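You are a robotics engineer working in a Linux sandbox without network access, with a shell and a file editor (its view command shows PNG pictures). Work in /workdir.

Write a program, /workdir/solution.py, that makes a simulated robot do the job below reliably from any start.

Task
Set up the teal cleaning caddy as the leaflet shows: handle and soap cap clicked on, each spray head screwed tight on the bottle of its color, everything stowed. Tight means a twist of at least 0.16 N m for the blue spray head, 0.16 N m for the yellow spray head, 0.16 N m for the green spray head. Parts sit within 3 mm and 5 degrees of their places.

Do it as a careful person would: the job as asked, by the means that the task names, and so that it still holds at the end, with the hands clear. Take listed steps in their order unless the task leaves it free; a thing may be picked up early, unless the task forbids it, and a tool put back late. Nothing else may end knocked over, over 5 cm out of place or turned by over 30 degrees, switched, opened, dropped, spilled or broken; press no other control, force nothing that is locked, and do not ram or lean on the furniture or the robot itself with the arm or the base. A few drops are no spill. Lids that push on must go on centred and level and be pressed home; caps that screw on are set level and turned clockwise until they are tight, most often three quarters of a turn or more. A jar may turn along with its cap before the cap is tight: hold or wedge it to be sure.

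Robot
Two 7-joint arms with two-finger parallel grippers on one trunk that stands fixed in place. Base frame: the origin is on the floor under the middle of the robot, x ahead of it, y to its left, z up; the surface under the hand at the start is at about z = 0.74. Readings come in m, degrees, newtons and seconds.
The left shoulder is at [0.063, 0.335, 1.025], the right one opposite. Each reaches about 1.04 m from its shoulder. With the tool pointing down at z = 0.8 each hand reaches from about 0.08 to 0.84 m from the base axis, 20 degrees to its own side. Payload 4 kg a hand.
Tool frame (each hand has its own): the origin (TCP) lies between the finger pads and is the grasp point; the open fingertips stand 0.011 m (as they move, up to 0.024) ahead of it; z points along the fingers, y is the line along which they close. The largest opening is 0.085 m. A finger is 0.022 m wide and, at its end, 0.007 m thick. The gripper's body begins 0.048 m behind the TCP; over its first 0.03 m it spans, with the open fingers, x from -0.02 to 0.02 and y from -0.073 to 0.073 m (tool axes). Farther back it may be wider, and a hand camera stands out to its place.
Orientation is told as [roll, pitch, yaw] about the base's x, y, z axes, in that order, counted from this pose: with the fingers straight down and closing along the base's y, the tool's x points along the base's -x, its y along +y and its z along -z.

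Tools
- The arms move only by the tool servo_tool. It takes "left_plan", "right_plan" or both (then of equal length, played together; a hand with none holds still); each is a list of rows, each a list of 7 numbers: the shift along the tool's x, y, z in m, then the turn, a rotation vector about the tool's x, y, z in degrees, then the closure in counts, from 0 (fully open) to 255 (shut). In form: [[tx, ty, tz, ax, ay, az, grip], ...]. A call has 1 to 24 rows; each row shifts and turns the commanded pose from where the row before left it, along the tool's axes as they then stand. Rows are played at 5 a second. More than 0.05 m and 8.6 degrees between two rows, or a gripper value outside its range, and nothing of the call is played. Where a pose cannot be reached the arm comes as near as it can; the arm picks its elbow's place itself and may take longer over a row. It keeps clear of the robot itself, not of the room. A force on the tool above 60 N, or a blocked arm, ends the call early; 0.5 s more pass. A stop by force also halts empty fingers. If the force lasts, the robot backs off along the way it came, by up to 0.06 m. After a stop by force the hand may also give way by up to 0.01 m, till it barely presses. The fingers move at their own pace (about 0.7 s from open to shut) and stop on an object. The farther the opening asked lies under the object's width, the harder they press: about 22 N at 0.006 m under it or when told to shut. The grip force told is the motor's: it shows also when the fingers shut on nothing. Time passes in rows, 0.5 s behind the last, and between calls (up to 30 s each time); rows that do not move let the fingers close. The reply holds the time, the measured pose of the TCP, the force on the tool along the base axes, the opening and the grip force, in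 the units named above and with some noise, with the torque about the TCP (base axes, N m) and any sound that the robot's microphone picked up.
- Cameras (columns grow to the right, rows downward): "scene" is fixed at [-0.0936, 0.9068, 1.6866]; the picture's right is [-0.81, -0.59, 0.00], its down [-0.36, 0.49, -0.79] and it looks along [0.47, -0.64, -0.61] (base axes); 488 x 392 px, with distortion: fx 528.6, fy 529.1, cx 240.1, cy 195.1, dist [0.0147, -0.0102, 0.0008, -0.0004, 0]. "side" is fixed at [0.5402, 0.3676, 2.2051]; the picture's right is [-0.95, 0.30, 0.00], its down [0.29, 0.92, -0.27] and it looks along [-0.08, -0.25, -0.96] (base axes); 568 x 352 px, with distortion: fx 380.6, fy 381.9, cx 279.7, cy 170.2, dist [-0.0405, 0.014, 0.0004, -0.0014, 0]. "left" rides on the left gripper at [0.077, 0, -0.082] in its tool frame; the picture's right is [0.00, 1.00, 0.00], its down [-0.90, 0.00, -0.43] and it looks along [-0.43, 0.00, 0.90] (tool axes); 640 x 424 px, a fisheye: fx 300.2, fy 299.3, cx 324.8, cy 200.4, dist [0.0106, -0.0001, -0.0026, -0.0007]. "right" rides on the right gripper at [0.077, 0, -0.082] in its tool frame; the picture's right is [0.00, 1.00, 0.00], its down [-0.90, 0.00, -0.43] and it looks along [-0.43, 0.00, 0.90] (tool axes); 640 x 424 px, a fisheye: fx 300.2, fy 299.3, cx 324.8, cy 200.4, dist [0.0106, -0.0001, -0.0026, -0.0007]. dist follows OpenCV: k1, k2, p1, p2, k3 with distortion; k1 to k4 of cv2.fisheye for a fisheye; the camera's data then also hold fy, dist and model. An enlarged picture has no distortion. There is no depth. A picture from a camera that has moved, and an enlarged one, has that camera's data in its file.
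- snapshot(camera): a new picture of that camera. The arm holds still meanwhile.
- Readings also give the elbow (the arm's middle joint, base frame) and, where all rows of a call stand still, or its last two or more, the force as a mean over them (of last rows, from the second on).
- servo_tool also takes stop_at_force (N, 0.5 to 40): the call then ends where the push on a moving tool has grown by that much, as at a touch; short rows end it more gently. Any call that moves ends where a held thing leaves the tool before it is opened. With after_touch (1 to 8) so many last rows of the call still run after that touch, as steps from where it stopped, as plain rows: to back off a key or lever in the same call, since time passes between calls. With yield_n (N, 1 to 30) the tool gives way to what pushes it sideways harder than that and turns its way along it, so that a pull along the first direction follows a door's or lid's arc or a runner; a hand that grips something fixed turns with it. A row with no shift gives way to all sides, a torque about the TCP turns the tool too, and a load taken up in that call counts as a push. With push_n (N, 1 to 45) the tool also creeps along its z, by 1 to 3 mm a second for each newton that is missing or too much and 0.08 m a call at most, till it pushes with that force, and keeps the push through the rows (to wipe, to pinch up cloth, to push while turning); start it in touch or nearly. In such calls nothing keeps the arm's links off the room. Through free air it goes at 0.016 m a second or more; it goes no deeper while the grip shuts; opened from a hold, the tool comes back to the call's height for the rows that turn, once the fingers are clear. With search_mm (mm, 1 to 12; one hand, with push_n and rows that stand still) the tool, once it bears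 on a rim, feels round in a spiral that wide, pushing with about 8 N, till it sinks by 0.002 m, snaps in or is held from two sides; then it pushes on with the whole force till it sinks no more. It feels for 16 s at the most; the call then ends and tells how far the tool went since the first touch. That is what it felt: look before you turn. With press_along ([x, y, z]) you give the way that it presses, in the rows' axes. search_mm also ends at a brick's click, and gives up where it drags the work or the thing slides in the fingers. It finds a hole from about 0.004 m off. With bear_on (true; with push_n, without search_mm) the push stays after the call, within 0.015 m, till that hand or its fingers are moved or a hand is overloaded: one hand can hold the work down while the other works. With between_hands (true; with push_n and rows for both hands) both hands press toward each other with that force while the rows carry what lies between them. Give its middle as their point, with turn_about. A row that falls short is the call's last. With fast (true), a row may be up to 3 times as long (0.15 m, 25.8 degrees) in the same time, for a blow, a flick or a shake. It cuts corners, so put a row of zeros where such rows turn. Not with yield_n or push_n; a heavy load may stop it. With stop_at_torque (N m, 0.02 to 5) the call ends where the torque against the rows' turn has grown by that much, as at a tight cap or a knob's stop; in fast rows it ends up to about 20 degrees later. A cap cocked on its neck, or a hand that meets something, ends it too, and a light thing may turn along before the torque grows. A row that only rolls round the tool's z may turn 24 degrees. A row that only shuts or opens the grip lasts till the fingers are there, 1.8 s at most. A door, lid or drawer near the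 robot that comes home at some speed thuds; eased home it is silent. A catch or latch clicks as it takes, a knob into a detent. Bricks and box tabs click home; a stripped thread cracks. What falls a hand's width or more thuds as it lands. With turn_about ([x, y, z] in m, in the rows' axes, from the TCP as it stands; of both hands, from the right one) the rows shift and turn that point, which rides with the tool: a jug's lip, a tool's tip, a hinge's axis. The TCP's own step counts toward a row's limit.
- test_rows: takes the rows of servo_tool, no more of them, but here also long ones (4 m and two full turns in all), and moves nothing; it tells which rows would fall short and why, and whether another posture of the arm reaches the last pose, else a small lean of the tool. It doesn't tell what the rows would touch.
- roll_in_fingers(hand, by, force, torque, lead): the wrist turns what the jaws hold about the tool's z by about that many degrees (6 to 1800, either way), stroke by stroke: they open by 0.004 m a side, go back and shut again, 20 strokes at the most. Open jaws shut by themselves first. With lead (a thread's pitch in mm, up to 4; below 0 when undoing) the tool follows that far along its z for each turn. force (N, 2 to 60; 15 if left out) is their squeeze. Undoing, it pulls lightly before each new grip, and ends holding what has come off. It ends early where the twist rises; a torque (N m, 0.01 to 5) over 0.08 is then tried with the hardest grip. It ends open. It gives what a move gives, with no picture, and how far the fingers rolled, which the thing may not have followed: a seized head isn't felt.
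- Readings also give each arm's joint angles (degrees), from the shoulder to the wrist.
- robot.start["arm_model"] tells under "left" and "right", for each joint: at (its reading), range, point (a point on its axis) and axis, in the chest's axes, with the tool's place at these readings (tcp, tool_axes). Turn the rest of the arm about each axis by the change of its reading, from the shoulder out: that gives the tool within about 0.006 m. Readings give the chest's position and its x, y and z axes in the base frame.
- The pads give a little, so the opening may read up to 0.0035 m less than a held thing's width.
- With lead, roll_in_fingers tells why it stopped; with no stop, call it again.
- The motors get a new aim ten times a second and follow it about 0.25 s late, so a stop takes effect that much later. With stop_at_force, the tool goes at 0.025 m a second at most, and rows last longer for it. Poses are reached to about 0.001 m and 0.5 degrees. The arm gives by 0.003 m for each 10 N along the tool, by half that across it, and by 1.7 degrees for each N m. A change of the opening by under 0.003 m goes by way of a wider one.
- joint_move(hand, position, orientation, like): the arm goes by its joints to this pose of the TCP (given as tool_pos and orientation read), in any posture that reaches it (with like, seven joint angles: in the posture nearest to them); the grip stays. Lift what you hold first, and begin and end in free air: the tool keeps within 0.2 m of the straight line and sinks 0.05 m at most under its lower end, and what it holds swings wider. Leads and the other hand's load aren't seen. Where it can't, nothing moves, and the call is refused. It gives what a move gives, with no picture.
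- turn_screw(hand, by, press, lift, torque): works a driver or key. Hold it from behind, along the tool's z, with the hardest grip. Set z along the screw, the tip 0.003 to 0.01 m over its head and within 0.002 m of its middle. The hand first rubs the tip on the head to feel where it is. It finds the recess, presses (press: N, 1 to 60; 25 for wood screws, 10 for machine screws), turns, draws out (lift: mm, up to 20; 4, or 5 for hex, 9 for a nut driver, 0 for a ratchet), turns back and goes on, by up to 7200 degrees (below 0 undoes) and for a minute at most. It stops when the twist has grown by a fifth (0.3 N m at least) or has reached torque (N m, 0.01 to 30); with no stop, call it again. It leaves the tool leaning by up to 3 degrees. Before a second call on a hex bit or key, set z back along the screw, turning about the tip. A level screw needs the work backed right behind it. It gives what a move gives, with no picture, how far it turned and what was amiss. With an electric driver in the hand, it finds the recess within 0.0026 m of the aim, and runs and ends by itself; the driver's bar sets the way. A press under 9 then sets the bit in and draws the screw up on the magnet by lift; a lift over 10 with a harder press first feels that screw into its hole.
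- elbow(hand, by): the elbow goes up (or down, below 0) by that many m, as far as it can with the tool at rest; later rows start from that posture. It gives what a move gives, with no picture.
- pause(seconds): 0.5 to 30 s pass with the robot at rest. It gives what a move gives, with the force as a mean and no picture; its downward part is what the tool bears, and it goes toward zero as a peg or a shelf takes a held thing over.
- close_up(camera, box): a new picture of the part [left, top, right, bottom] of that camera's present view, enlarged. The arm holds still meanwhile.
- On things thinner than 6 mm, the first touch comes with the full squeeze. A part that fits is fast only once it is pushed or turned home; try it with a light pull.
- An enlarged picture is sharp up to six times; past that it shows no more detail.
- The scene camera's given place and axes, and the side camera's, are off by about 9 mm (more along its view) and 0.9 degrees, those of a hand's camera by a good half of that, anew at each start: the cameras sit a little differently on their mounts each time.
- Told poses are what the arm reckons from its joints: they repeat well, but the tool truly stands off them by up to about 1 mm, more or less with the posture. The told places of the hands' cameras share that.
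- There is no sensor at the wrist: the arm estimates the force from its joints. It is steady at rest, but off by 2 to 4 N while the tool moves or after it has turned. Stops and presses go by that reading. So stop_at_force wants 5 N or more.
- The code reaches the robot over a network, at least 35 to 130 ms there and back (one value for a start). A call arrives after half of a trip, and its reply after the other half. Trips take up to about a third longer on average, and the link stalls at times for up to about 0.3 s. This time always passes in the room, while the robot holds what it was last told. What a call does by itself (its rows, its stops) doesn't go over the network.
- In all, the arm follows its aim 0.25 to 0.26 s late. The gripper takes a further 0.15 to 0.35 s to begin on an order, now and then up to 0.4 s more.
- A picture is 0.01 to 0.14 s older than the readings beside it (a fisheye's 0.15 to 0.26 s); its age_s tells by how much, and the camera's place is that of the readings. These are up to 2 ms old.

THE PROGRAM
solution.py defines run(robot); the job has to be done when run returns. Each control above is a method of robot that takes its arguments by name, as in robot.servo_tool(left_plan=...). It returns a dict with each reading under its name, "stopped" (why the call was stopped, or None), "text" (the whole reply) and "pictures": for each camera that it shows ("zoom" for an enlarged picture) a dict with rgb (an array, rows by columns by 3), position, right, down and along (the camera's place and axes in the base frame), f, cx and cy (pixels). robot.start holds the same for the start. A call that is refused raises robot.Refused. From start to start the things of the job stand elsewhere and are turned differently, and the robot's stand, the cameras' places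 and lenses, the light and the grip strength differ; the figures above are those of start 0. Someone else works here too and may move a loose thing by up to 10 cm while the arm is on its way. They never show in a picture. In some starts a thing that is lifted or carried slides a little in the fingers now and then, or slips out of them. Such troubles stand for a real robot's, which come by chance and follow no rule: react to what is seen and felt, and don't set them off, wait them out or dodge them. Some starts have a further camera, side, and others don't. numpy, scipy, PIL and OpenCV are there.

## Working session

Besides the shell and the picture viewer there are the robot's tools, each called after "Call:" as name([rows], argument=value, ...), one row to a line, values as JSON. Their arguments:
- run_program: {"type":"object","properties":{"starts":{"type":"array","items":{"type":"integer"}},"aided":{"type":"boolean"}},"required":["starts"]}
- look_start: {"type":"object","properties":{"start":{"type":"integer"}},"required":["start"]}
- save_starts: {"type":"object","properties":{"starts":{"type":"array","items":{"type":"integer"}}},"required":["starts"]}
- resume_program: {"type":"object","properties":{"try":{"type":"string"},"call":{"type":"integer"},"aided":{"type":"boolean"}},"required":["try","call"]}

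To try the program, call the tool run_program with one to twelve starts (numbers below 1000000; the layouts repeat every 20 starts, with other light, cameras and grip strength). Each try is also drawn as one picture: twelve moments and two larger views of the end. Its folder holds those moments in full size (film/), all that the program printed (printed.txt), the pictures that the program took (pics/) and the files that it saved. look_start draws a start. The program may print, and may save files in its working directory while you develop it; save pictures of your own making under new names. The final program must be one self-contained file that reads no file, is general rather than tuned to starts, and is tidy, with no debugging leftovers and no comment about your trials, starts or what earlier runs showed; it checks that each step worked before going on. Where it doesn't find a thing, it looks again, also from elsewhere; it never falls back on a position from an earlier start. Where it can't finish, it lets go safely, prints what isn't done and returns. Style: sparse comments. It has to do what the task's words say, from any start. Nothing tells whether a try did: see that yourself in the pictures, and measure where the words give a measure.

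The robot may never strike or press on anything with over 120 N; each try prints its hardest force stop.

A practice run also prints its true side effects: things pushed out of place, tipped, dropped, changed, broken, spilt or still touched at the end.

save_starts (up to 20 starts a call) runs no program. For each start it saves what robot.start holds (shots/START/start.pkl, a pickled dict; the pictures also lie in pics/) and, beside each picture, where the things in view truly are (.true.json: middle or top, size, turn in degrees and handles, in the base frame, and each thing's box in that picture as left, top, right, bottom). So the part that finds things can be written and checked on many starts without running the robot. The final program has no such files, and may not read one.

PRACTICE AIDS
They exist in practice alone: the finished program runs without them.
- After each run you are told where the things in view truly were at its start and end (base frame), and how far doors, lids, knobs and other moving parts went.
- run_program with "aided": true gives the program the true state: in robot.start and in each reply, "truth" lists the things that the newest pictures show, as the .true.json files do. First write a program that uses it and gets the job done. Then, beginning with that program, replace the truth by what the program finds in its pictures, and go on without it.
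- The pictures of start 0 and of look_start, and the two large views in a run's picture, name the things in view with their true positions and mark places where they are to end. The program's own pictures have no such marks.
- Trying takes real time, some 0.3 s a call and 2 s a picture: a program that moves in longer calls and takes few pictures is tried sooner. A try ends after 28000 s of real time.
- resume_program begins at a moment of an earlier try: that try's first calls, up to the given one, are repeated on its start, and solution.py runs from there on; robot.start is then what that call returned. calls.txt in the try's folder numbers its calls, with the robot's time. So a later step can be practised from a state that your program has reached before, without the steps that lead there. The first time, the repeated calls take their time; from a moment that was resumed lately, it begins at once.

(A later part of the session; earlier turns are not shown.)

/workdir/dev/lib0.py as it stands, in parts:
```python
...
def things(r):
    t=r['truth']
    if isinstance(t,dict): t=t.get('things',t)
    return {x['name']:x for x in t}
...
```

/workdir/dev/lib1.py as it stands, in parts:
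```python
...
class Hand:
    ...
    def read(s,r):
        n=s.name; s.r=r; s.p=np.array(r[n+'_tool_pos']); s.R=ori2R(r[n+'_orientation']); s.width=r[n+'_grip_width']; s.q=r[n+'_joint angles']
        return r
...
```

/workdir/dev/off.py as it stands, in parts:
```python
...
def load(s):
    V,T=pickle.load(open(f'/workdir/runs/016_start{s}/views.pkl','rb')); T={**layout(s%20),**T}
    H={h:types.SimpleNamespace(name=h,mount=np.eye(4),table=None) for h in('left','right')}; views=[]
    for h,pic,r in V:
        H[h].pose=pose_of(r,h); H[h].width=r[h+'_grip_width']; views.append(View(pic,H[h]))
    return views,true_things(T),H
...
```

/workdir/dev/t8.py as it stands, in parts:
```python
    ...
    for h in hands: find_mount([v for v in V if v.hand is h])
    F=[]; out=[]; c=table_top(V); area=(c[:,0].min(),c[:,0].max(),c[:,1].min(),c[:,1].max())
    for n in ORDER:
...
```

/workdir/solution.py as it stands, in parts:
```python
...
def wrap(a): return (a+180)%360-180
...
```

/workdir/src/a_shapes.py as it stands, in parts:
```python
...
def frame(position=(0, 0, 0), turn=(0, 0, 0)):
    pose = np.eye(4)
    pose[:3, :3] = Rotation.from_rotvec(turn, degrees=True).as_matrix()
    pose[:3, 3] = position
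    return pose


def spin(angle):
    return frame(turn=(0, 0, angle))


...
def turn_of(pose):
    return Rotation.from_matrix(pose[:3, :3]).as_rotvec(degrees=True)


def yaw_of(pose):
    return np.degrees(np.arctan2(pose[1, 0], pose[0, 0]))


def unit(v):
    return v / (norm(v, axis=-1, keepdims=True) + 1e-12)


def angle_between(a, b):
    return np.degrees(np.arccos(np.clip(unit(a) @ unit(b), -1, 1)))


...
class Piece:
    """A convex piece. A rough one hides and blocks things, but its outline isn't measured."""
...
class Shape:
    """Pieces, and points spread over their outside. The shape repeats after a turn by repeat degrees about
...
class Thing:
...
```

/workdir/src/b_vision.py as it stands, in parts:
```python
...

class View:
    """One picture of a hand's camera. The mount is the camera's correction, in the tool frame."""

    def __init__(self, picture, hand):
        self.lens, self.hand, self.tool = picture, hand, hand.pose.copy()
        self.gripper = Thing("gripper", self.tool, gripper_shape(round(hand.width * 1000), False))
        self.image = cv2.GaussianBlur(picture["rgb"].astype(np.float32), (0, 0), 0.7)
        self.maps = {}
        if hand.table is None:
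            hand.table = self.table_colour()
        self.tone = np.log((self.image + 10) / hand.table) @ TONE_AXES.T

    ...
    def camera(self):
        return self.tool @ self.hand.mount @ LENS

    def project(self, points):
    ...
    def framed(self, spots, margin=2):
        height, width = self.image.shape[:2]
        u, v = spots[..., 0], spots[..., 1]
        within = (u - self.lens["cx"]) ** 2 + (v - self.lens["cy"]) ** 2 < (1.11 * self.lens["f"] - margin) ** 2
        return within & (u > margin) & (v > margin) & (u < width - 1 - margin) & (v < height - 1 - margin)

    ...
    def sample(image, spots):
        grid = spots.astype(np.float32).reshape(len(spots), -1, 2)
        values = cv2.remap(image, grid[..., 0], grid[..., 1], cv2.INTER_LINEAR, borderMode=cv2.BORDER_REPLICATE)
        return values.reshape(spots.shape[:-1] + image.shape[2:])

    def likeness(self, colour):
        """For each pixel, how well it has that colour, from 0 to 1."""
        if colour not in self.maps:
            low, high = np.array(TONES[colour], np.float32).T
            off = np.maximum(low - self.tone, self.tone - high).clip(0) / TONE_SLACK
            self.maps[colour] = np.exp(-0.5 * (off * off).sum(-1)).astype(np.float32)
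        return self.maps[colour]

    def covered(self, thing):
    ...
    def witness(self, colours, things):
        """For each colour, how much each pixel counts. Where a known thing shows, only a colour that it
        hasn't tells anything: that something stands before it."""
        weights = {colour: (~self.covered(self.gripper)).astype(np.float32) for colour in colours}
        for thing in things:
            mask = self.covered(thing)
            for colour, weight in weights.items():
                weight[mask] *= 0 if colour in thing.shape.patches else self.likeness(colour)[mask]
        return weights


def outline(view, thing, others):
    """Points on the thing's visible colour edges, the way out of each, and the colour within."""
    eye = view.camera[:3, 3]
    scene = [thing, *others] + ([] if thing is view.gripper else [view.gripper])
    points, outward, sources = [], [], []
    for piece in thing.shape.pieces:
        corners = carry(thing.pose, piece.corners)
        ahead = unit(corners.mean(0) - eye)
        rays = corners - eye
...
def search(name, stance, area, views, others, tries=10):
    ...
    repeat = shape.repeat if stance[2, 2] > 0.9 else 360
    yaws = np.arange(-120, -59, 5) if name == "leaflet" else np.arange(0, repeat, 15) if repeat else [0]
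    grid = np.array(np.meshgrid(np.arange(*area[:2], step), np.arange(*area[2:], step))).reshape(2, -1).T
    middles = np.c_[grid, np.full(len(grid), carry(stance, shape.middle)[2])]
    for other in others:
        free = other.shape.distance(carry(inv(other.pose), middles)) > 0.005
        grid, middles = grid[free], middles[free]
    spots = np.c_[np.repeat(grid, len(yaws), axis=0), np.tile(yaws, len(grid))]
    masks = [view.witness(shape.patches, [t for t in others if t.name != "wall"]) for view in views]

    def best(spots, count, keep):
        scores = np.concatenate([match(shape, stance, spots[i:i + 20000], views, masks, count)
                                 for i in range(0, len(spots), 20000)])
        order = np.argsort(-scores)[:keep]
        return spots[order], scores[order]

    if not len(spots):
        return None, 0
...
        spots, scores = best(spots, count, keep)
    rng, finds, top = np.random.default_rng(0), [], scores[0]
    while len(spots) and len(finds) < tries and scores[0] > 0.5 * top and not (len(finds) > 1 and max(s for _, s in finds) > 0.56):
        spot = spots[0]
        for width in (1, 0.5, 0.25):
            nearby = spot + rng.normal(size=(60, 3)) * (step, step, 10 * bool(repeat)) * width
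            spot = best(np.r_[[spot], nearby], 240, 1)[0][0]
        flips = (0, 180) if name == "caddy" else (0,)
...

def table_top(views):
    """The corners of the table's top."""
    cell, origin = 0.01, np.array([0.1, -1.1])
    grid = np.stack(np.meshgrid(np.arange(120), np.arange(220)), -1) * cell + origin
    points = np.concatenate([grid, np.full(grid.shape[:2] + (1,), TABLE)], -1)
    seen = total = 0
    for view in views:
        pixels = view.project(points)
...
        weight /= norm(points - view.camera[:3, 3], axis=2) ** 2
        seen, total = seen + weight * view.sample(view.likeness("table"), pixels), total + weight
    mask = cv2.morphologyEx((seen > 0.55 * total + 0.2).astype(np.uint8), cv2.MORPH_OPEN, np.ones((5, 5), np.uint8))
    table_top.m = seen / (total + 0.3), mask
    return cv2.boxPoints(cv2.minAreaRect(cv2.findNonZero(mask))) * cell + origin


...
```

View /workdir/dev/t.png

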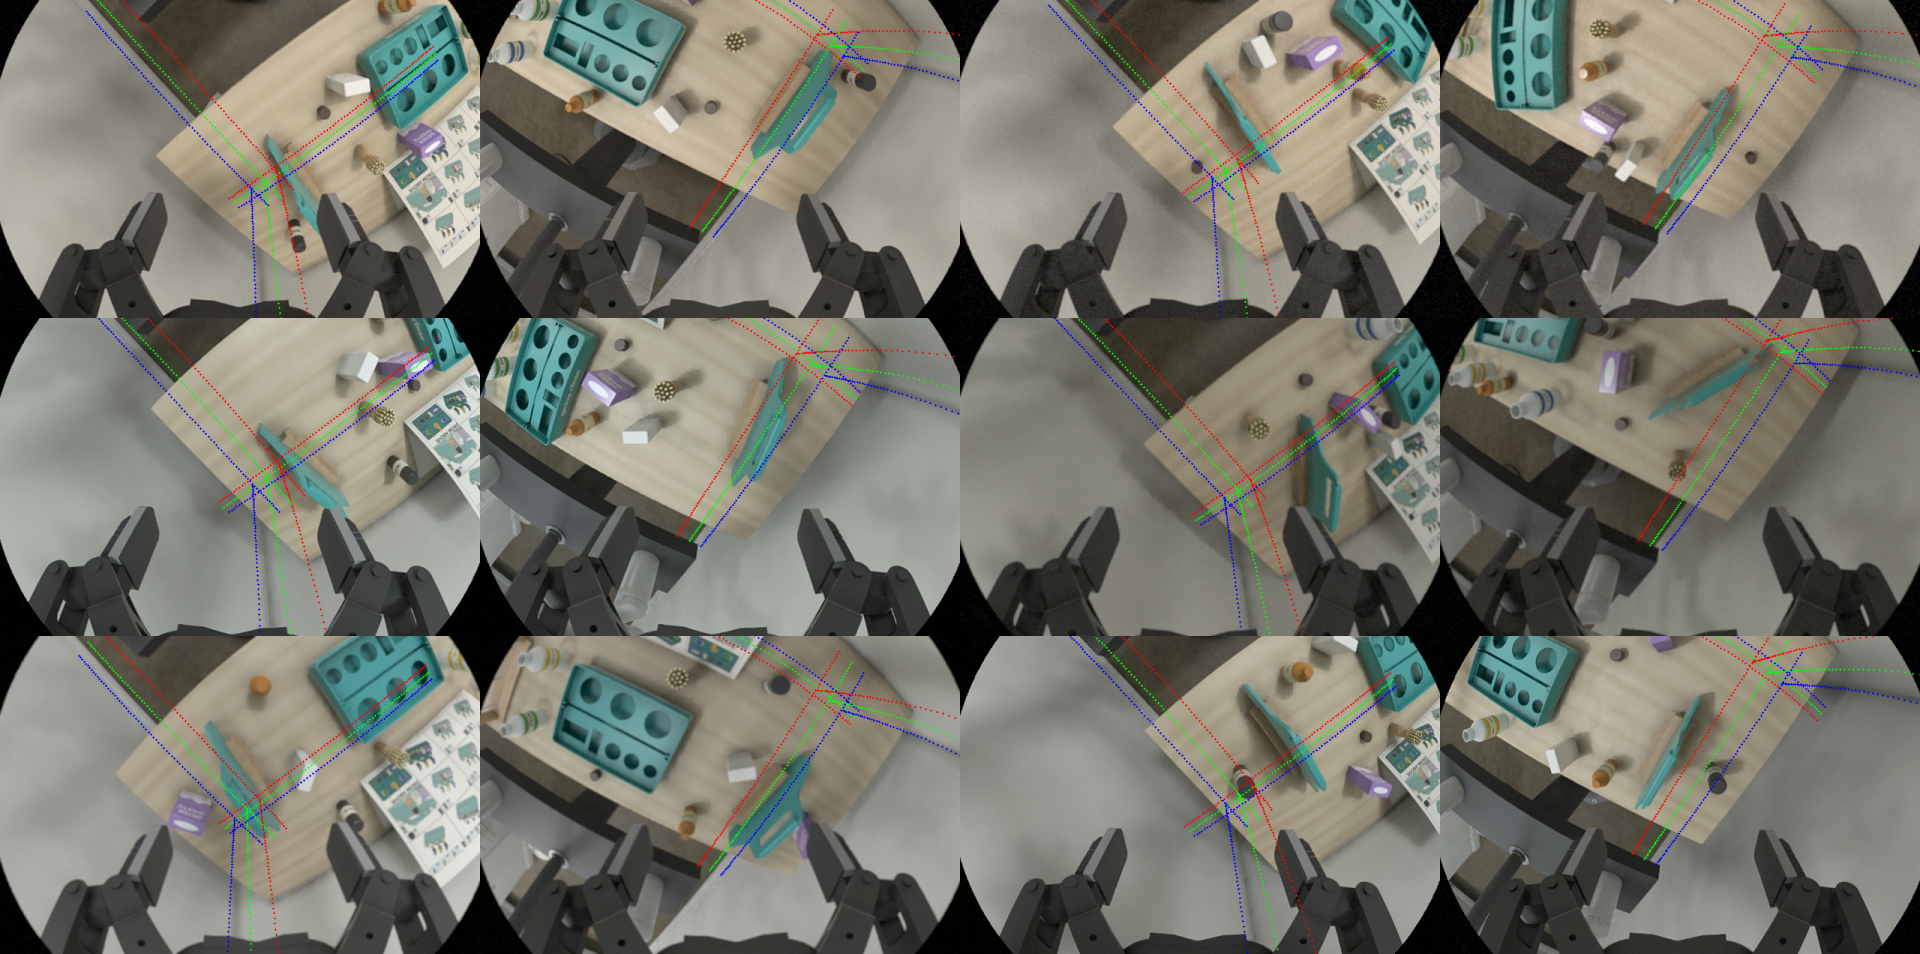

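```bash
cd /workdir; export OMP_NUM_THREADS=1 OPENBLAS_NUM_THREADS=1; python3 - <<'E'
s=open('src/b_vision.py').read()
s=s.replace('''            mask = self.covered(thing)
            for colour, weight in weights.items():
                weight[mask] *= 0 if colour in thing.shape.patches else self.likeness(colour)[mask]''','''            mask, own = self.covered(thing), thing.shape.patches
            if thing.name == "table":
                mask, own = ~mask, ROOM_COLOURS
            for colour, weight in weights.items():
                weight[mask] *= 0 if colour in own else self.likeness(colour)[mask]''')
s=s.replace('''[t for t in others if t.name != "wall"])''','others)')
s=s.replace('''

class View:''','''ROOM_COLOURS = ("white", "black", "brown", "wood")


class View:''')
a=s.index('def table_top')
s=s[:a]+'''def find_table(views):
    """The table, as a slab whose top lies a little under the things."""
    cell, origin = 0.01, np.array([0.1, -1.1])
    grid = np.stack(np.meshgrid(np.arange(120), np.arange(220)), -1) * cell + origin
    points = np.concatenate([grid, np.full(grid.shape[:2] + (1,), TABLE)], -1)
    seen = total = 0
    for view in views:
        pixels = view.project(points)
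        weight = view.framed(pixels) * (1 - view.sample(view.covered(view.gripper).astype(np.float32), pixels))
        weight /= norm(points - view.camera[:3, 3], axis=2) ** 2
        seen, total = seen + weight * view.sample(view.likeness("table"), pixels), total + weight
    mask = cv2.morphologyEx((seen > 0.55 * total + 0.2).astype(np.uint8), cv2.MORPH_OPEN, np.ones((5, 5), np.uint8))
    corners = cv2.boxPoints(cv2.minAreaRect(cv2.findNonZero(mask))) * cell + origin
    slab = Piece("any", [(1000 * x, 1000 * y, z) for x, y in corners for z in (-5, -3)], True)
    return Thing("table", frame(UP * TABLE), Shape(slab, spacing=0.03))
'''
s=s.replace("for count, keep in ((10, max(1500, len(spots) // 40)), (45, 700), (150, 400)):","for count, keep in ((np.clip(2500000 // len(spots), 12, 60), 4000), (75, 700), (200, 400)):")
open('src/b_vision.py','w').write(s)
E
sed -i 's/F=\[\]; out=\[\]; c=table_top(V);/F=[find_table(V)]; out=[]; c=F[0].shape.corners;/; s/F\[12\]/F[13]/g' dev/t8.py; sed -i 's/c=table_top(V);/F.append(find_table(V)); c=F[-1].shape.corners;/' dev/t12.py
(python3 dev/t8.py 20 21 22 23 24 25 > /tmp/a &  python3 dev/t8.py 27 28 29 31 32 36 > /tmp/b; wait); cat /tmp/a /tmp/b
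```

```text
20 63s cca .68/.48 hha **11mm 4d .37/.06 bhe .63/.00 yhe .63/.00 ghe .67/.00 bbo .76/.00 ybo .75/.32 gbo .69/.00 dbo .62/.22 sso .61/.00 bro .54/.16 bbr **580mm 0d .18/.08 lle **30mm 1d .70/.31 eer **98mm 61d .64/.46 sca **220mm 0d .36/.15 [ 0.774 -0.061] -93 0.94
21 67s cca .72/.43 hha .79/.00 bhe .62/.00 yhe .53/.28 ghe .55/.28 bbo .69/.00 ybo .74/.25 gbo .72/.00 dbo **5mm 8d .31/.00 sso .74/.00 bro .72/.00 bbr **176mm 0d .27/.17 lle .78/.39 eer .45/.29 sca **242mm 0d .47/.00 [ 0.887 -0.034] -90 0.99
22 64s cca .68/.45 hha .73/.00 bhe .55/.40 yhe .60/.00 ghe .60/.26 bbo .63/.00 ybo .57/.25 gbo .72/.00 dbo .47/.38 sso .72/.00 bro .67/.00 bbr **231mm 0d .22/.20 lle .76/.30 eer **1mm 6d .47/.32 sca .00/.00 [ 0.785 -0.037] -90 0.89
23 60s cca .69/.47 hha .75/.00 bhe .61/.24 yhe .58/.17 ghe .53/.23 bbo .66/.27 ybo .70/.00 gbo .71/.00 dbo **4mm 8d .00/.00 sso .72/.00 bro .62/.00 bbr **260mm 0d .17/.14 lle .81/.27 eer **1mm 6d .59/.41 sca **478mm 0d .21/.00 [0.837 0.011] -90 0.94
24 67s cca .54/.40 hha .71/.00 bhe **3mm 4d .57/.00 yhe .57/.00 ghe .55/.30 bbo .55/.16 ybo .52/.16 gbo .63/.00 dbo .52/.35 sso .72/.00 bro .64/.00 bbr **181mm 0d .17/.17 lle .84/.00 eer **8mm 69d .13/.00 sca .00/.00 [0.776 0.08 ] -93 0.9
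25 58s cca .67/.43 hha **4mm 1d .72/.00 bhe .60/.29 yhe .57/.00 ghe .61/.00 bbo .61/.18 ybo .54/.00 gbo .60/.00 dbo **19mm 37d .23/.21 sso .68/.00 bro .59/.17 bbr **214mm 0d .23/.16 lle .78/.35 eer .52/.38 sca .00/.00 [0.832 0.028] -89 0.95
27 68s cca .77/.48 hha .64/.45 bhe .49/.19 yhe .51/.22 ghe .53/.31 bbo .64/.00 ybo .65/.00 gbo .68/.14 dbo **2mm 9d .24/.24 sso .77/.00 bro .64/.00 bbr **198mm 0d .28/.25 lle .41/.37 eer **402mm 20d .19/.17 sca **278mm 0d .34/.00 [0.835 0.029] -100 1.0
28 68s cca .54/.38 hha .68/.00 bhe .64/.00 yhe .58/.00 ghe .62/.45 bbo .64/.00 ybo .70/.00 gbo .64/.00 dbo **3mm 4d .00/.00 sso .75/.00 bro .66/.00 bbr **115mm 0d .28/.20 lle .42/.36 eer **472mm 36d .49/.48 sca **370mm 0d .29/.00 [ 0.864 -0.069] -110 1.05
29 57s cca .69/.45 hha .73/.00 bhe .59/.26 yhe .59/.00 ghe .63/.32 bbo .73/.31 ybo .68/.00 gbo .70/.14 dbo .71/.00 sso .69/.00 bro .72/.00 bbr **321mm 0d .18/.11 lle .78/.30 eer **4mm 25d .30/.26 sca .00/.00 [ 0.781 -0.06 ] -89 0.9
31 60s cca .69/.42 hha **5mm 0d .75/.00 bhe .61/.33 yhe .53/.41 ghe .56/.28 bbo .67/.00 ybo .66/.18 gbo .70/.00 dbo **56mm 71d .11/.00 sso .73/.00 bro .71/.19 bbr **283mm 0d .08/.00 lle .74/.27 eer .56/.00 sca **450mm 0d .33/.00 [0.836 0.117] -90 0.94
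32 65s cca .80/.46 hha .79/.00 bhe .52/.29 yhe .43/.16 ghe .55/.34 bbo .60/.00 ybo .45/.16 gbo .66/.00 dbo **22mm 90d .22/.16 sso .71/.00 bro .65/.21 bbr **247mm 0d .11/.09 lle .78/.28 eer .33/.22 sca **43mm 0d .33/.15 [0.785 0.063] -90 0.89
36 59s cca .71/.49 hha .62/.00 bhe .60/.36 yhe .58/.00 ghe **6mm 9d .49/.35 bbo .69/.28 ybo .78/.00 gbo .59/.15 dbo **16mm 26d .00/.00 sso .71/.00 bro .67/.19 bbr **278mm 0d .14/.10 lle .77/.30 eer **8mm 66d .21/.11 sca **297mm 0d .00/.00 [0.88  0.096] -90 1.0
```

```bash
cd /workdir; export OMP_NUM_THREADS=1 OPENBLAS_NUM_THREADS=1; python3 - <<'E'
s=open('src/b_vision.py').read()
a=s.index('        weights = {colour: (~self.covered'); b=s.index('def outline(')
s=s[:a]+'''        weights = {colour: (~self.covered(self.gripper)).astype(np.float32) for colour in colours}
        for mask, own in [(self.off_table, ROOM_COLOURS)] + [(self.covered(t), t.shape.patches) for t in things]:
            for colour, weight in weights.items():
                weight[mask] *= 0 if colour in own else self.likeness(colour)[mask]
        return weights


'''+s[b:]
s=s.replace("        self.maps = {}\n","        self.maps, self.off_table = {}, np.zeros(self.image.shape[:2], bool)\n")
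s=s.replace('''    """The table, as a slab whose top lies a little under the things."""''','''    """The table's top, as a thin slab."""''')
s=s.replace("for z in (-5, -3)]","for z in (-1, 0)]")
open('src/b_vision.py','w').write(s)
E
sed -i 's/F=\[find_table(V)\]; out=\[\]; c=F\[0\].shape.corners;/F=[]; tb=find_table(V); [setattr(v,"off_table",~v.covered(tb)) for v in V]; out=[]; c=tb.shape.corners;/; s/F\[13\]/F[12]/g' dev/t8.py; sed -i 's/F.append(find_table(V)); c=F\[-1\].shape.corners;/tb=find_table(V); [setattr(v,"off_table",~v.covered(tb)) for v in V]; c=tb.shape.corners;/' dev/t12.py
(python3 dev/t8.py 20 21 22 23 24 25 > /tmp/a &  python3 dev/t8.py 27 28 29 31 32 36 > /tmp/b; wait); cat /tmp/a /tmp/b
```

```text
20 49s cca .64/.53 hha .69/.00 bhe .72/.25 yhe .69/.00 ghe .64/.37 bbo .75/.00 ybo .74/.26 gbo .70/.00 dbo .66/.33 sso .64/.00 bro .53/.20 bbr .70/.19 lle .70/.31 eer **3mm 10d .51/.49 sca .75/.00 [ 0.772 -0.092] -93 0.94
21 36s cca .66/.52 hha .72/.00 bhe .64/.00 yhe .61/.00 ghe .59/.00 bbo .66/.00 ybo .69/.18 gbo .71/.00 dbo .66/.00 sso .72/.00 bro .77/.00 bbr .75/.27 lle .77/.34 eer .75/.00 sca .76/.50 [ 0.887 -0.035] -90 0.99
22 52s cca .64/.53 hha .66/.00 bhe .61/.29 yhe .63/.00 ghe .67/.25 bbo .62/.00 ybo .60/.21 gbo .70/.00 dbo .58/.00 sso .72/.00 bro .76/.00 bbr .65/.27 lle .59/.32 eer .65/.46 sca .71/.35 [0.785 0.032] -90 0.89
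23 37s cca .65/.53 hha .70/.00 bhe .65/.34 yhe .65/.34 ghe .68/.00 bbo .72/.30 ybo .67/.00 gbo .67/.00 dbo .59/.00 sso .69/.00 bro .63/.00 bbr .77/.33 lle .81/.32 eer .64/.00 sca **544mm 0d .38/.37 [0.836 0.012] -90 0.94
24 49s cca .46/.42 hha .69/.00 bhe .69/.00 yhe .63/.00 ghe .59/.00 bbo .56/.15 ybo .53/.15 gbo .62/.00 dbo .65/.00 sso .70/.00 bro .65/.00 bbr .75/.27 lle .80/.00 eer .70/.00 sca .77/.39 [0.776 0.08 ] -93 0.9
25 57s cca .62/.50 hha .62/.00 bhe .61/.18 yhe .60/.00 ghe .69/.00 bbo .58/.16 ybo .54/.00 gbo .58/.00 dbo .51/.27 sso .65/.00 bro .59/.15 bbr .74/.00 lle .76/.32 eer .76/.00 sca .75/.29 [0.832 0.027] -89 0.95
27 52s cca .71/.56 hha .62/.00 bhe .58/.00 yhe .57/.00 ghe .60/.22 bbo .63/.00 ybo .61/.00 gbo .66/.19 dbo .56/.33 sso .75/.00 bro .64/.00 bbr .71/.29 lle .38/.35 eer **369mm 9d .41/.38 sca .75/.28 [0.836 0.028] -99 1.0
28 43s cca .52/.43 hha .71/.00 bhe .70/.00 yhe .60/.00 ghe .59/.31 bbo .63/.00 ybo .67/.00 gbo .62/.00 dbo .65/.00 sso .73/.00 bro .69/.00 bbr .72/.39 lle .34/.32 eer .71/.53 sca .54/.42 [ 0.889 -0.039] -115 1.05
29 51s cca .64/.56 hha .72/.00 bhe .60/.20 yhe .64/.00 ghe .70/.26 bbo .72/.25 ybo .64/.00 gbo .68/.14 dbo .69/.50 sso .69/.00 bro .72/.00 bbr .60/.23 lle .73/.32 eer .77/.00 sca .77/.38 [ 0.78  -0.064] -89 0.9
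31 37s cca .63/.51 hha .61/.00 bhe .62/.00 yhe .60/.00 ghe .68/.00 bbo .69/.00 ybo .64/.14 gbo .70/.00 dbo .65/.42 sso .70/.00 bro .73/.00 bbr .73/.00 lle .75/.24 eer .72/.00 sca .77/.26 [0.836 0.116] -90 0.94
32 52s cca .72/.57 hha .67/.00 bhe .52/.18 yhe .49/.18 ghe .61/.00 bbo .59/.00 ybo .48/.18 gbo .64/.00 dbo .68/.34 sso .69/.00 bro .64/.15 bbr .72/.00 lle .75/.25 eer .68/.00 sca .71/.33 [0.785 0.064] -90 0.89
36 55s cca .66/.56 hha .53/.29 bhe .68/.26 yhe .69/.22 ghe .66/.26 bbo .75/.28 ybo .76/.00 gbo .63/.16 dbo .61/.40 sso .72/.00 bro .67/.21 bbr .74/.39 lle .79/.33 eer **4mm 34d .71/.65 sca .69/.45 [0.88  0.095] -90 1.0
```

```bash
cd /workdir
python3 - <<'E'
import pickle,numpy as np
for s in range(20):
    st=pickle.load(open(f'shots/{s}/start.pkl','rb'))
    if s==0:
        print([k for k in st]); print(st['arm_model']['right'])
    print(s,st['chest position'],st['left_tool_pos'],st['left_orientation'],st['left_joint angles'][6],st['right_tool_pos'],st['right_orientation'],st['right_joint angles'][6])
E
grep -h -i -m3 'stopped' runs/01[0-3]*/printed.txt | cut -c1-400 | head -8; ls runs/013_start2
```

```text
['stopped', 'text', 'time_s', 'left_tool_pos', 'left_orientation', 'left_contact_force', 'left_ft_torque', 'left_grip_width', 'left_grasp_force', 'left_joint angles', 'left_elbow', 'right_tool_pos', 'right_orientation', 'right_contact_force', 'right_ft_torque', 'right_grip_width', 'right_grasp_force', 'right_joint angles', 'right_elbow', 'chest position', 'chest axes', 'pictures', 'arm_model']
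{'at': [-0.94, 14.35, -33.17, 73.22, 7.81, 94.64, 149.23], 'range': [[-175.0, 175.0], [-126.0, 126.0], [-175.0, 175.0], [2.0, 145.0], [-175.0, 175.0], [-117.0, 117.0], [-175.0, 175.0]], 'point': [[0.06, -0.33, -0.1284], [0.0599, -0.3354, 0.0], [0.1119, -0.3426, 0.2038], [0.1608, -0.3381, 0.4085], [0.336, -0.2264, 0.4262], [0.4266, -0.1723, 0.4348], [0.4266, -0.1721, 0.2674]], 'axis': [[0.0, 0.0, 1.0], [0.0164, 0.9999, 0.0], [-0.2478, 0.0041, -0.9688], [-0.5162, 0.8456, 0.1356], [-0.8565, -0.5098, -0.081], [-0.5115, 0.8593, 0.0001], [0.0, -0.0001, 1.0]], 'slides': [False, False, False, False, False, False, False], 'tcp': [0.4266, -0.1721, 0.1253], 'tool_axes': [[-1.0, 0.0001, 0.0], [0.0001, 1.0, 0.0001], [0.0, 0.0001, -1.0]]}
0 [0.0002, -0.0001, 1.0248] [0.3586, 0.1134, 1.1546] [0.0, 0.0, 0.0] 143.0 [0.4267, -0.172, 1.15] [0.0, 0.0, 0.0] 149.2
1 [-0.0002, 0.0001, 1.0247] [0.4374, 0.1421, 1.0673] [0.0, -0.1, 0.0] 142.1 [0.4117, -0.2046, 1.1378] [0.0, -0.1, 0.1] 148.0
2 [-0.0001, -0.0002, 1.0248] [0.4275, 0.1695, 1.1161] [0.0, 0.0, 0.0] 147.3 [0.3608, -0.1061, 1.1532] [0.0, 0.0, 0.0] 142.8
3 [-0.0001, 0.0001, 1.0248] [0.4153, 0.1977, 1.1523] [0.0, 0.0, 0.0] 150.7 [0.4404, -0.1325, 1.1027] [-0.1, -0.1, 0.1] 142.8
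4 [-0.0, 0.0002, 1.025] [0.4997, 0.3285, 1.057] [0.0, 0.0, 0.0] 146.2 [0.3575, -0.1169, 1.1465] [0.0, 0.0, 0.0] 143.7
5 [0.0003, -0.0001, 1.0249] [0.3496, 0.1398, 1.1624] [0.0, 0.0, 0.2] 145.8 [0.4289, -0.1659, 1.0619] [0.0, 0.0, 0.0] 141.3
6 [-0.0001, 0.0001, 1.0248] [0.4112, 0.2069, 1.1521] [0.0, -0.1, 0.1] 152.3 [0.414, -0.2014, 1.1392] [0.0, -0.2, 0.0] 149.6
7 [0.0001, 0.0002, 1.0248] [0.3976, 0.2308, 1.1344] [0.0, 0.1, 0.0] 161.9 [0.4413, -0.1286, 1.1259] [0.0, 0.0, 0.0] 143.7
8 [-0.0001, -0.0002, 1.0248] [0.3977, 0.2304, 1.1274] [0.0, 0.0, 0.0] 134.7 [0.4414, -0.1287, 1.0663] [0.0, -0.1, 0.0] 139.3
9 [0.0, 0.0, 1.0248] [0.4427, 0.1237, 1.0586] [-0.1, -0.1, 0.0] 138.8 [0.4489, -0.3056, 1.1115] [0.1, 0.1, 0.2] 142.4
10 [-0.0001, -0.0, 1.0248] [0.3923, 0.2393, 1.1086] [0.0, 0.1, 0.0] 158.8 [0.4284, -0.1677, 1.1221] [0.1, -0.1, 0.0] 147.3
11 [0.0001, -0.0001, 1.0249] [0.4058, 0.2159, 1.1393] [0.0, 0.0, -0.1] 159.1 [0.4435, -0.1198, 1.1244] [-0.1, 0.1, 0.1] 144.2
12 [-0.0, 0.0001, 1.0249] [0.4115, 0.2052, 1.0889] [0.0, 0.0, 0.0] 143.5 [0.4551, -0.0676, 1.1117] [0.1, 0.0, -0.1] 142.7
13 [0.0, -0.0001, 1.0247] [0.4218, 0.1834, 1.1543] [-0.1, 0.0, -0.1] 148.5 [0.4346, -0.1492, 1.0748] [0.0, 0.0, 0.0] 142.6
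14 [-0.0, 0.0, 1.0248] [0.4265, 0.1713, 1.1031] [0.0, 0.0, 0.0] 148.5 [0.4206, -0.1862, 1.09] [0.0, 0.0, 0.0] 144.1
15 [-0.0, 0.0001, 1.0247] [0.4053, 0.216, 1.1584] [0.0, 0.0, -0.1] 155.3 [0.4223, -0.1809, 1.0827] [0.0, 0.1, 0.0] 143.4
16 [0.0001, -0.0, 1.0247] [0.4736, 0.2669, 1.0919] [0.1, -0.1, 0.0] 147.6 [0.4311, -0.1587, 1.106] [0.0, 0.0, 0.1] 146.8
17 [0.0001, 0.0001, 1.0247] [0.3603, 0.1085, 1.1462] [0.0, 0.0, 0.0] 143.7 [0.3974, -0.232, 1.1317] [-0.1, 0.0, -0.1] 139.1
18 [-0.0001, 0.0001, 1.0248] [0.4484, 0.1035, 1.0853] [0.0, 0.0, 0.0] 142.3 [0.458, -0.2938, 1.0976] [0.1, -0.2, -0.1] 143.1
19 [-0.0001, 0.0002, 1.0246] [0.4401, 0.1336, 1.0989] [0.0, 0.0, 0.0] 141.8 [0.4298, -0.1637, 1.1477] [0.0, 0.0, 0.0] 147.7
turn 20 0.10 l [0.5644, 0.0428, 0.9144] [0.1, -0.2, 153.1] F [0.7, 0.6, 0.9] T [0.11, 0.06, 0.03] w 0.0195 40.8 q7 -14.6 {'stopped': 'stopped in row 2 (left hand): the torque grew by the amount asked; the commanded pose is now the mea'}
turn 32 0.10 l [0.5668, 0.0424, 0.9144] [-0.3, -0.1, 140.1] F [-1.6, 1.5, 3.7] T [0.08, -0.01, -0.03] w 0.0195 40.7 q7 -3.0 {'stopped': 'stopped in row 2 (left hand): the torque grew by the amount asked; the commanded pose is now the mea'}
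turn 32 0.16 l [0.567, 0.042, 0.9144] [-0.4, -0.1, 136.9] F [-0.6, 0.0, 3.8] T [0.07, 0.08, -0.12] w 0.0195 40.9 q7 -0.1 {'stopped': 'stopped in row 4 (left hand): the torque grew by the amount asked; the commanded pose is now the mea'}
calls.txt
film
film.png
pics
printed.txt
solution.py
```

```bash
cd /workdir; cat > src/c_hand.py <<'E'


# ---------------------------------------------------------------- the hands

UPPER_ARM, FOREARM, WRIST = 0.4207, 0.3145, 0.3095
FULL_OPENING = 0.085


class Trouble(Exception):
    """A step didn't work."""


def lean_and_yaw(pose):
    axis = np.cross(UP, pose[:3, 2])
    lean = unit(axis) * angle_between(pose[:3, 2], UP)
    return lean, yaw_of(frame(turn=-lean) @ pose)


def gap(a, b):
    return norm(a[:3, 3] - b[:3, 3]), norm(turn_of(inv(a) @ b))


def glide(start, goal, anchor=DOWN, sweep=None, stride=0.04):
    """Poses in row-sized steps. The frame in which the tool stands at anchor goes straight, turning
    about the vertical by the angle nearest to sweep."""
    a, b = start @ inv(anchor), goal @ inv(anchor)
    (lean_a, yaw_a), (lean_b, yaw_b) = lean_and_yaw(a), lean_and_yaw(b)
    turn = wrap(yaw_b - yaw_a) if sweep is None else sweep + wrap(yaw_b - yaw_a - sweep)
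    angle = np.hypot(turn, norm(lean_b - lean_a))
    way = norm(b[:3, 3] - a[:3, 3]) + np.radians(norm(lean_b - lean_a)) * norm(anchor[:3, 3])
    count = int(max(way / stride, angle / 8)) + 1
    return [frame(a[:3, 3] + f * (b[:3, 3] - a[:3, 3]), lean_a + f * (lean_b - lean_a)) @ spin(yaw_a + f * turn) @ anchor
            for f in np.arange(1, count + 1) / count]


class Hand:
    def __init__(self, robot, name):
        self.robot, self.name, self.side = robot, name, 1 if name == "left" else -1
        joints = robot.start["arm_model"][name]["point"]
        self.shoulder = np.add(robot.start["chest position"], (*joints[0][:2], joints[1][2]))
        self.mount, self.table = np.eye(4), None
        self.load, self.grasp = None, DOWN
        self.closure, self.sounds = 0, ""
        self.read(robot.start)
        self.aim = self.pose

    def read(self, reply):
        own = {key[len(self.name) + 1:]: value for key, value in reply.items() if key.startswith(self.name)}
        self.pose = frame(own["tool_pos"])
        self.pose[:3, :3] = Rotation.from_euler("xyz", own["orientation"], degrees=True).as_matrix() @ DOWN[:3, :3]
        self.width, self.elbow = own["grip_width"], np.array(own["elbow"])
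        self.roll = -self.side * own["joint angles"][6]
        self.sounds += str(reply.get("heard") or "")
        if self.load:
            self.load.pose = self.pose @ inv(self.grasp)

    def posture(self, pose):
        """With the elbow up: how far the wrist is from the shoulder, how it bends, and how it is rolled."""
        x, z = pose[:3, 0], pose[:3, 2]
        to_wrist = pose[:3, 3] - WRIST * z - self.shoulder
        length, along = norm(to_wrist), unit(to_wrist)
        lead = (length ** 2 + FOREARM ** 2 - UPPER_ARM ** 2) / (2 * length)
        forearm = lead * along - np.sqrt(max(FOREARM ** 2 - lead ** 2, 0)) * unit(UP - along[2] * along)
        outward = forearm - (forearm @ z) * z
        return length, angle_between(forearm, z), np.degrees(np.arctan2(np.cross(x, outward) @ z, outward @ x))

    def slack(self, pose):
        """How far the pose lies within reach, in m, whatever its roll."""
        length, bend, _ = self.posture(pose)
        return min(0.726 - length, length - 0.27, (113 - bend) / 400, (bend - 15) / 400, self.side * pose[1, 3] + 0.3)

    def within_reach(self, pose):
        inward = unit((self.shoulder - pose[:3, 3]) * (1, 1, 0))
        for pull in np.arange(0, 0.35, 0.005):
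            if self.slack(frame(pull * inward) @ pose) >= 0:
                return frame(pull * inward) @ pose
        return pose

    def sweep(self, start, goal, roll=None):
        """The turn about the vertical that takes the wrist from one pose to the other within its range."""
        bearings = [np.degrees(np.arctan2(*(pose[:3, 3] - self.shoulder)[1::-1])) for pose in (start, goal)]
        return self.posture(goal)[2] - (self.posture(start)[2] if roll is None else roll) + bearings[1] - bearings[0]

    def station(self, x, y, z, roll, pitch=0):
        bearing = np.degrees(np.arctan2(y - self.shoulder[1], x - self.shoulder[0]))
        return frame((x, y, z), (0, 0, bearing)) @ frame(turn=(0, -pitch, 0)) @ spin(180 + roll) @ DOWN

    def play(self, poses, **options):
        """Takes the aim through the poses. Tells what stopped it, if anything."""
        for i in range(0, len(poses), 24):
            rows = []
            for pose in poses[i:i + 24]:
                step, self.aim = inv(self.aim) @ pose, pose
                rows.append([*map(float, step[:3, 3]), *map(float, turn_of(step)), self.closure])
            reply = self.robot.servo_tool(**{f"{self.name}_plan": rows}, **options)
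            self.read(reply)
            if reply["stopped"]:
                self.aim = self.pose
                return reply["stopped"]
        return None

    def follow(self, poses):
        """Moves through free air, and makes sure that the tool gets there."""
        goal = poses[-1]
        for _ in range(3):
            self.aim = self.pose
            stopped = self.play(poses + [goal] * 2)
            if stopped:
                raise Trouble(stopped)
            shift, turn = gap(self.pose, goal)
            if shift < 0.0006 and turn < 0.3:
                return
            poses = glide(self.pose, goal, self.grasp)
        if shift > 0.002 or turn > 1:
            raise Trouble(f"the {self.name} hand fell short by {shift:.3f} m and {turn:.0f} degrees")

    def move(self, goal, stride=0.035):
        self.follow(glide(self.pose, goal, self.grasp, stride=stride))

    def feel(self, goal, force=8, stride=0.005):
        """Moves slowly until it touches something. Tells whether it did."""
        self.aim = self.pose
        return bool(self.play(glide(self.pose, goal, self.grasp, stride=stride), stop_at_force=force))

    def jaws(self, opening):
        self.closure = int(np.clip(round(255 * (1 - opening / FULL_OPENING)), 0, 255))
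        self.play([self.aim] * 3)

    def look(self):
        return View(self.robot.snapshot(camera=self.name)["pictures"][self.name], self)
E
cat > build.sh <<'E'
#!/bin/sh
# build.sh [extra files]: solution.py = src/[a-x]_*.py + extras
cd /workdir; cat src/[a-x]_*.py "$@" > solution.py; python3 -m py_compile solution.py && wc -l solution.py
E
cat > dev/e3.py <<'E'

import pickle
def run(robot):
    L,R=Hand(robot,'left'),Hand(robot,'right'); out=[]; T={}
    def things(r):
        t=r['truth']; t=t.get('things',t) if isinstance(t,dict) else t
        return {x['name']:x for x in t}
    T.update(things(robot.start)); last={}
    orig=Hand.read
    def read(s,r): orig(s,r); last[s.name]=r
    Hand.read=read
    for h in(L,R): out.append((h.name,robot.start['pictures'][h.name],{k:v for k,v in robot.start.items() if k.startswith(h.name)}))
    def show(h): print(h.name[0],h.pose[:3,3].round(3),np.round(h.posture(h.pose),2),'q',last[h.name][h.name+'_joint angles'],'elbow',h.elbow)
    def go(h,p): h.follow(glide(h.pose,p,DOWN,h.sweep(h.pose,p,h.roll))); show(h)
    for h in(L,R):
        s=np.sign(h.roll)
        for x,y,z,roll,pitch in((.38,.38,1.13,130,0),(.62,.2,1.13,130,12),(.6,.3,1.12,20,0)):
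            go(h,h.station(x,h.side*y,z,s*roll,pitch)); r=robot.snapshot(camera=h.name); T.update(things(r))
            out.append((h.name,r['pictures'][h.name],{k:v for k,v in last[h.name].items() if k.startswith(h.name)}))
        go(h,h.station(.3,h.side*.4,1.15,s*20))
    out=[out[i] for i in(0,1,2,5,3,6,4,7)]
    pickle.dump((out,T),open('views.pkl','wb'))
    if abs(robot.start['left_tool_pos'][0]*1e4)%4<1:
      for h in(R,):
        for x,y,z,p in((.5,-.33,1.05,0),(.7,0,1.05,25)):
            for roll in(0,60,100,120,140,160,0,-100,-120,-140,-160,-100): go(h,h.station(x,y,z,roll,p))
E
sh build.sh dev/e3.py
```

```text
817 solution.py
```

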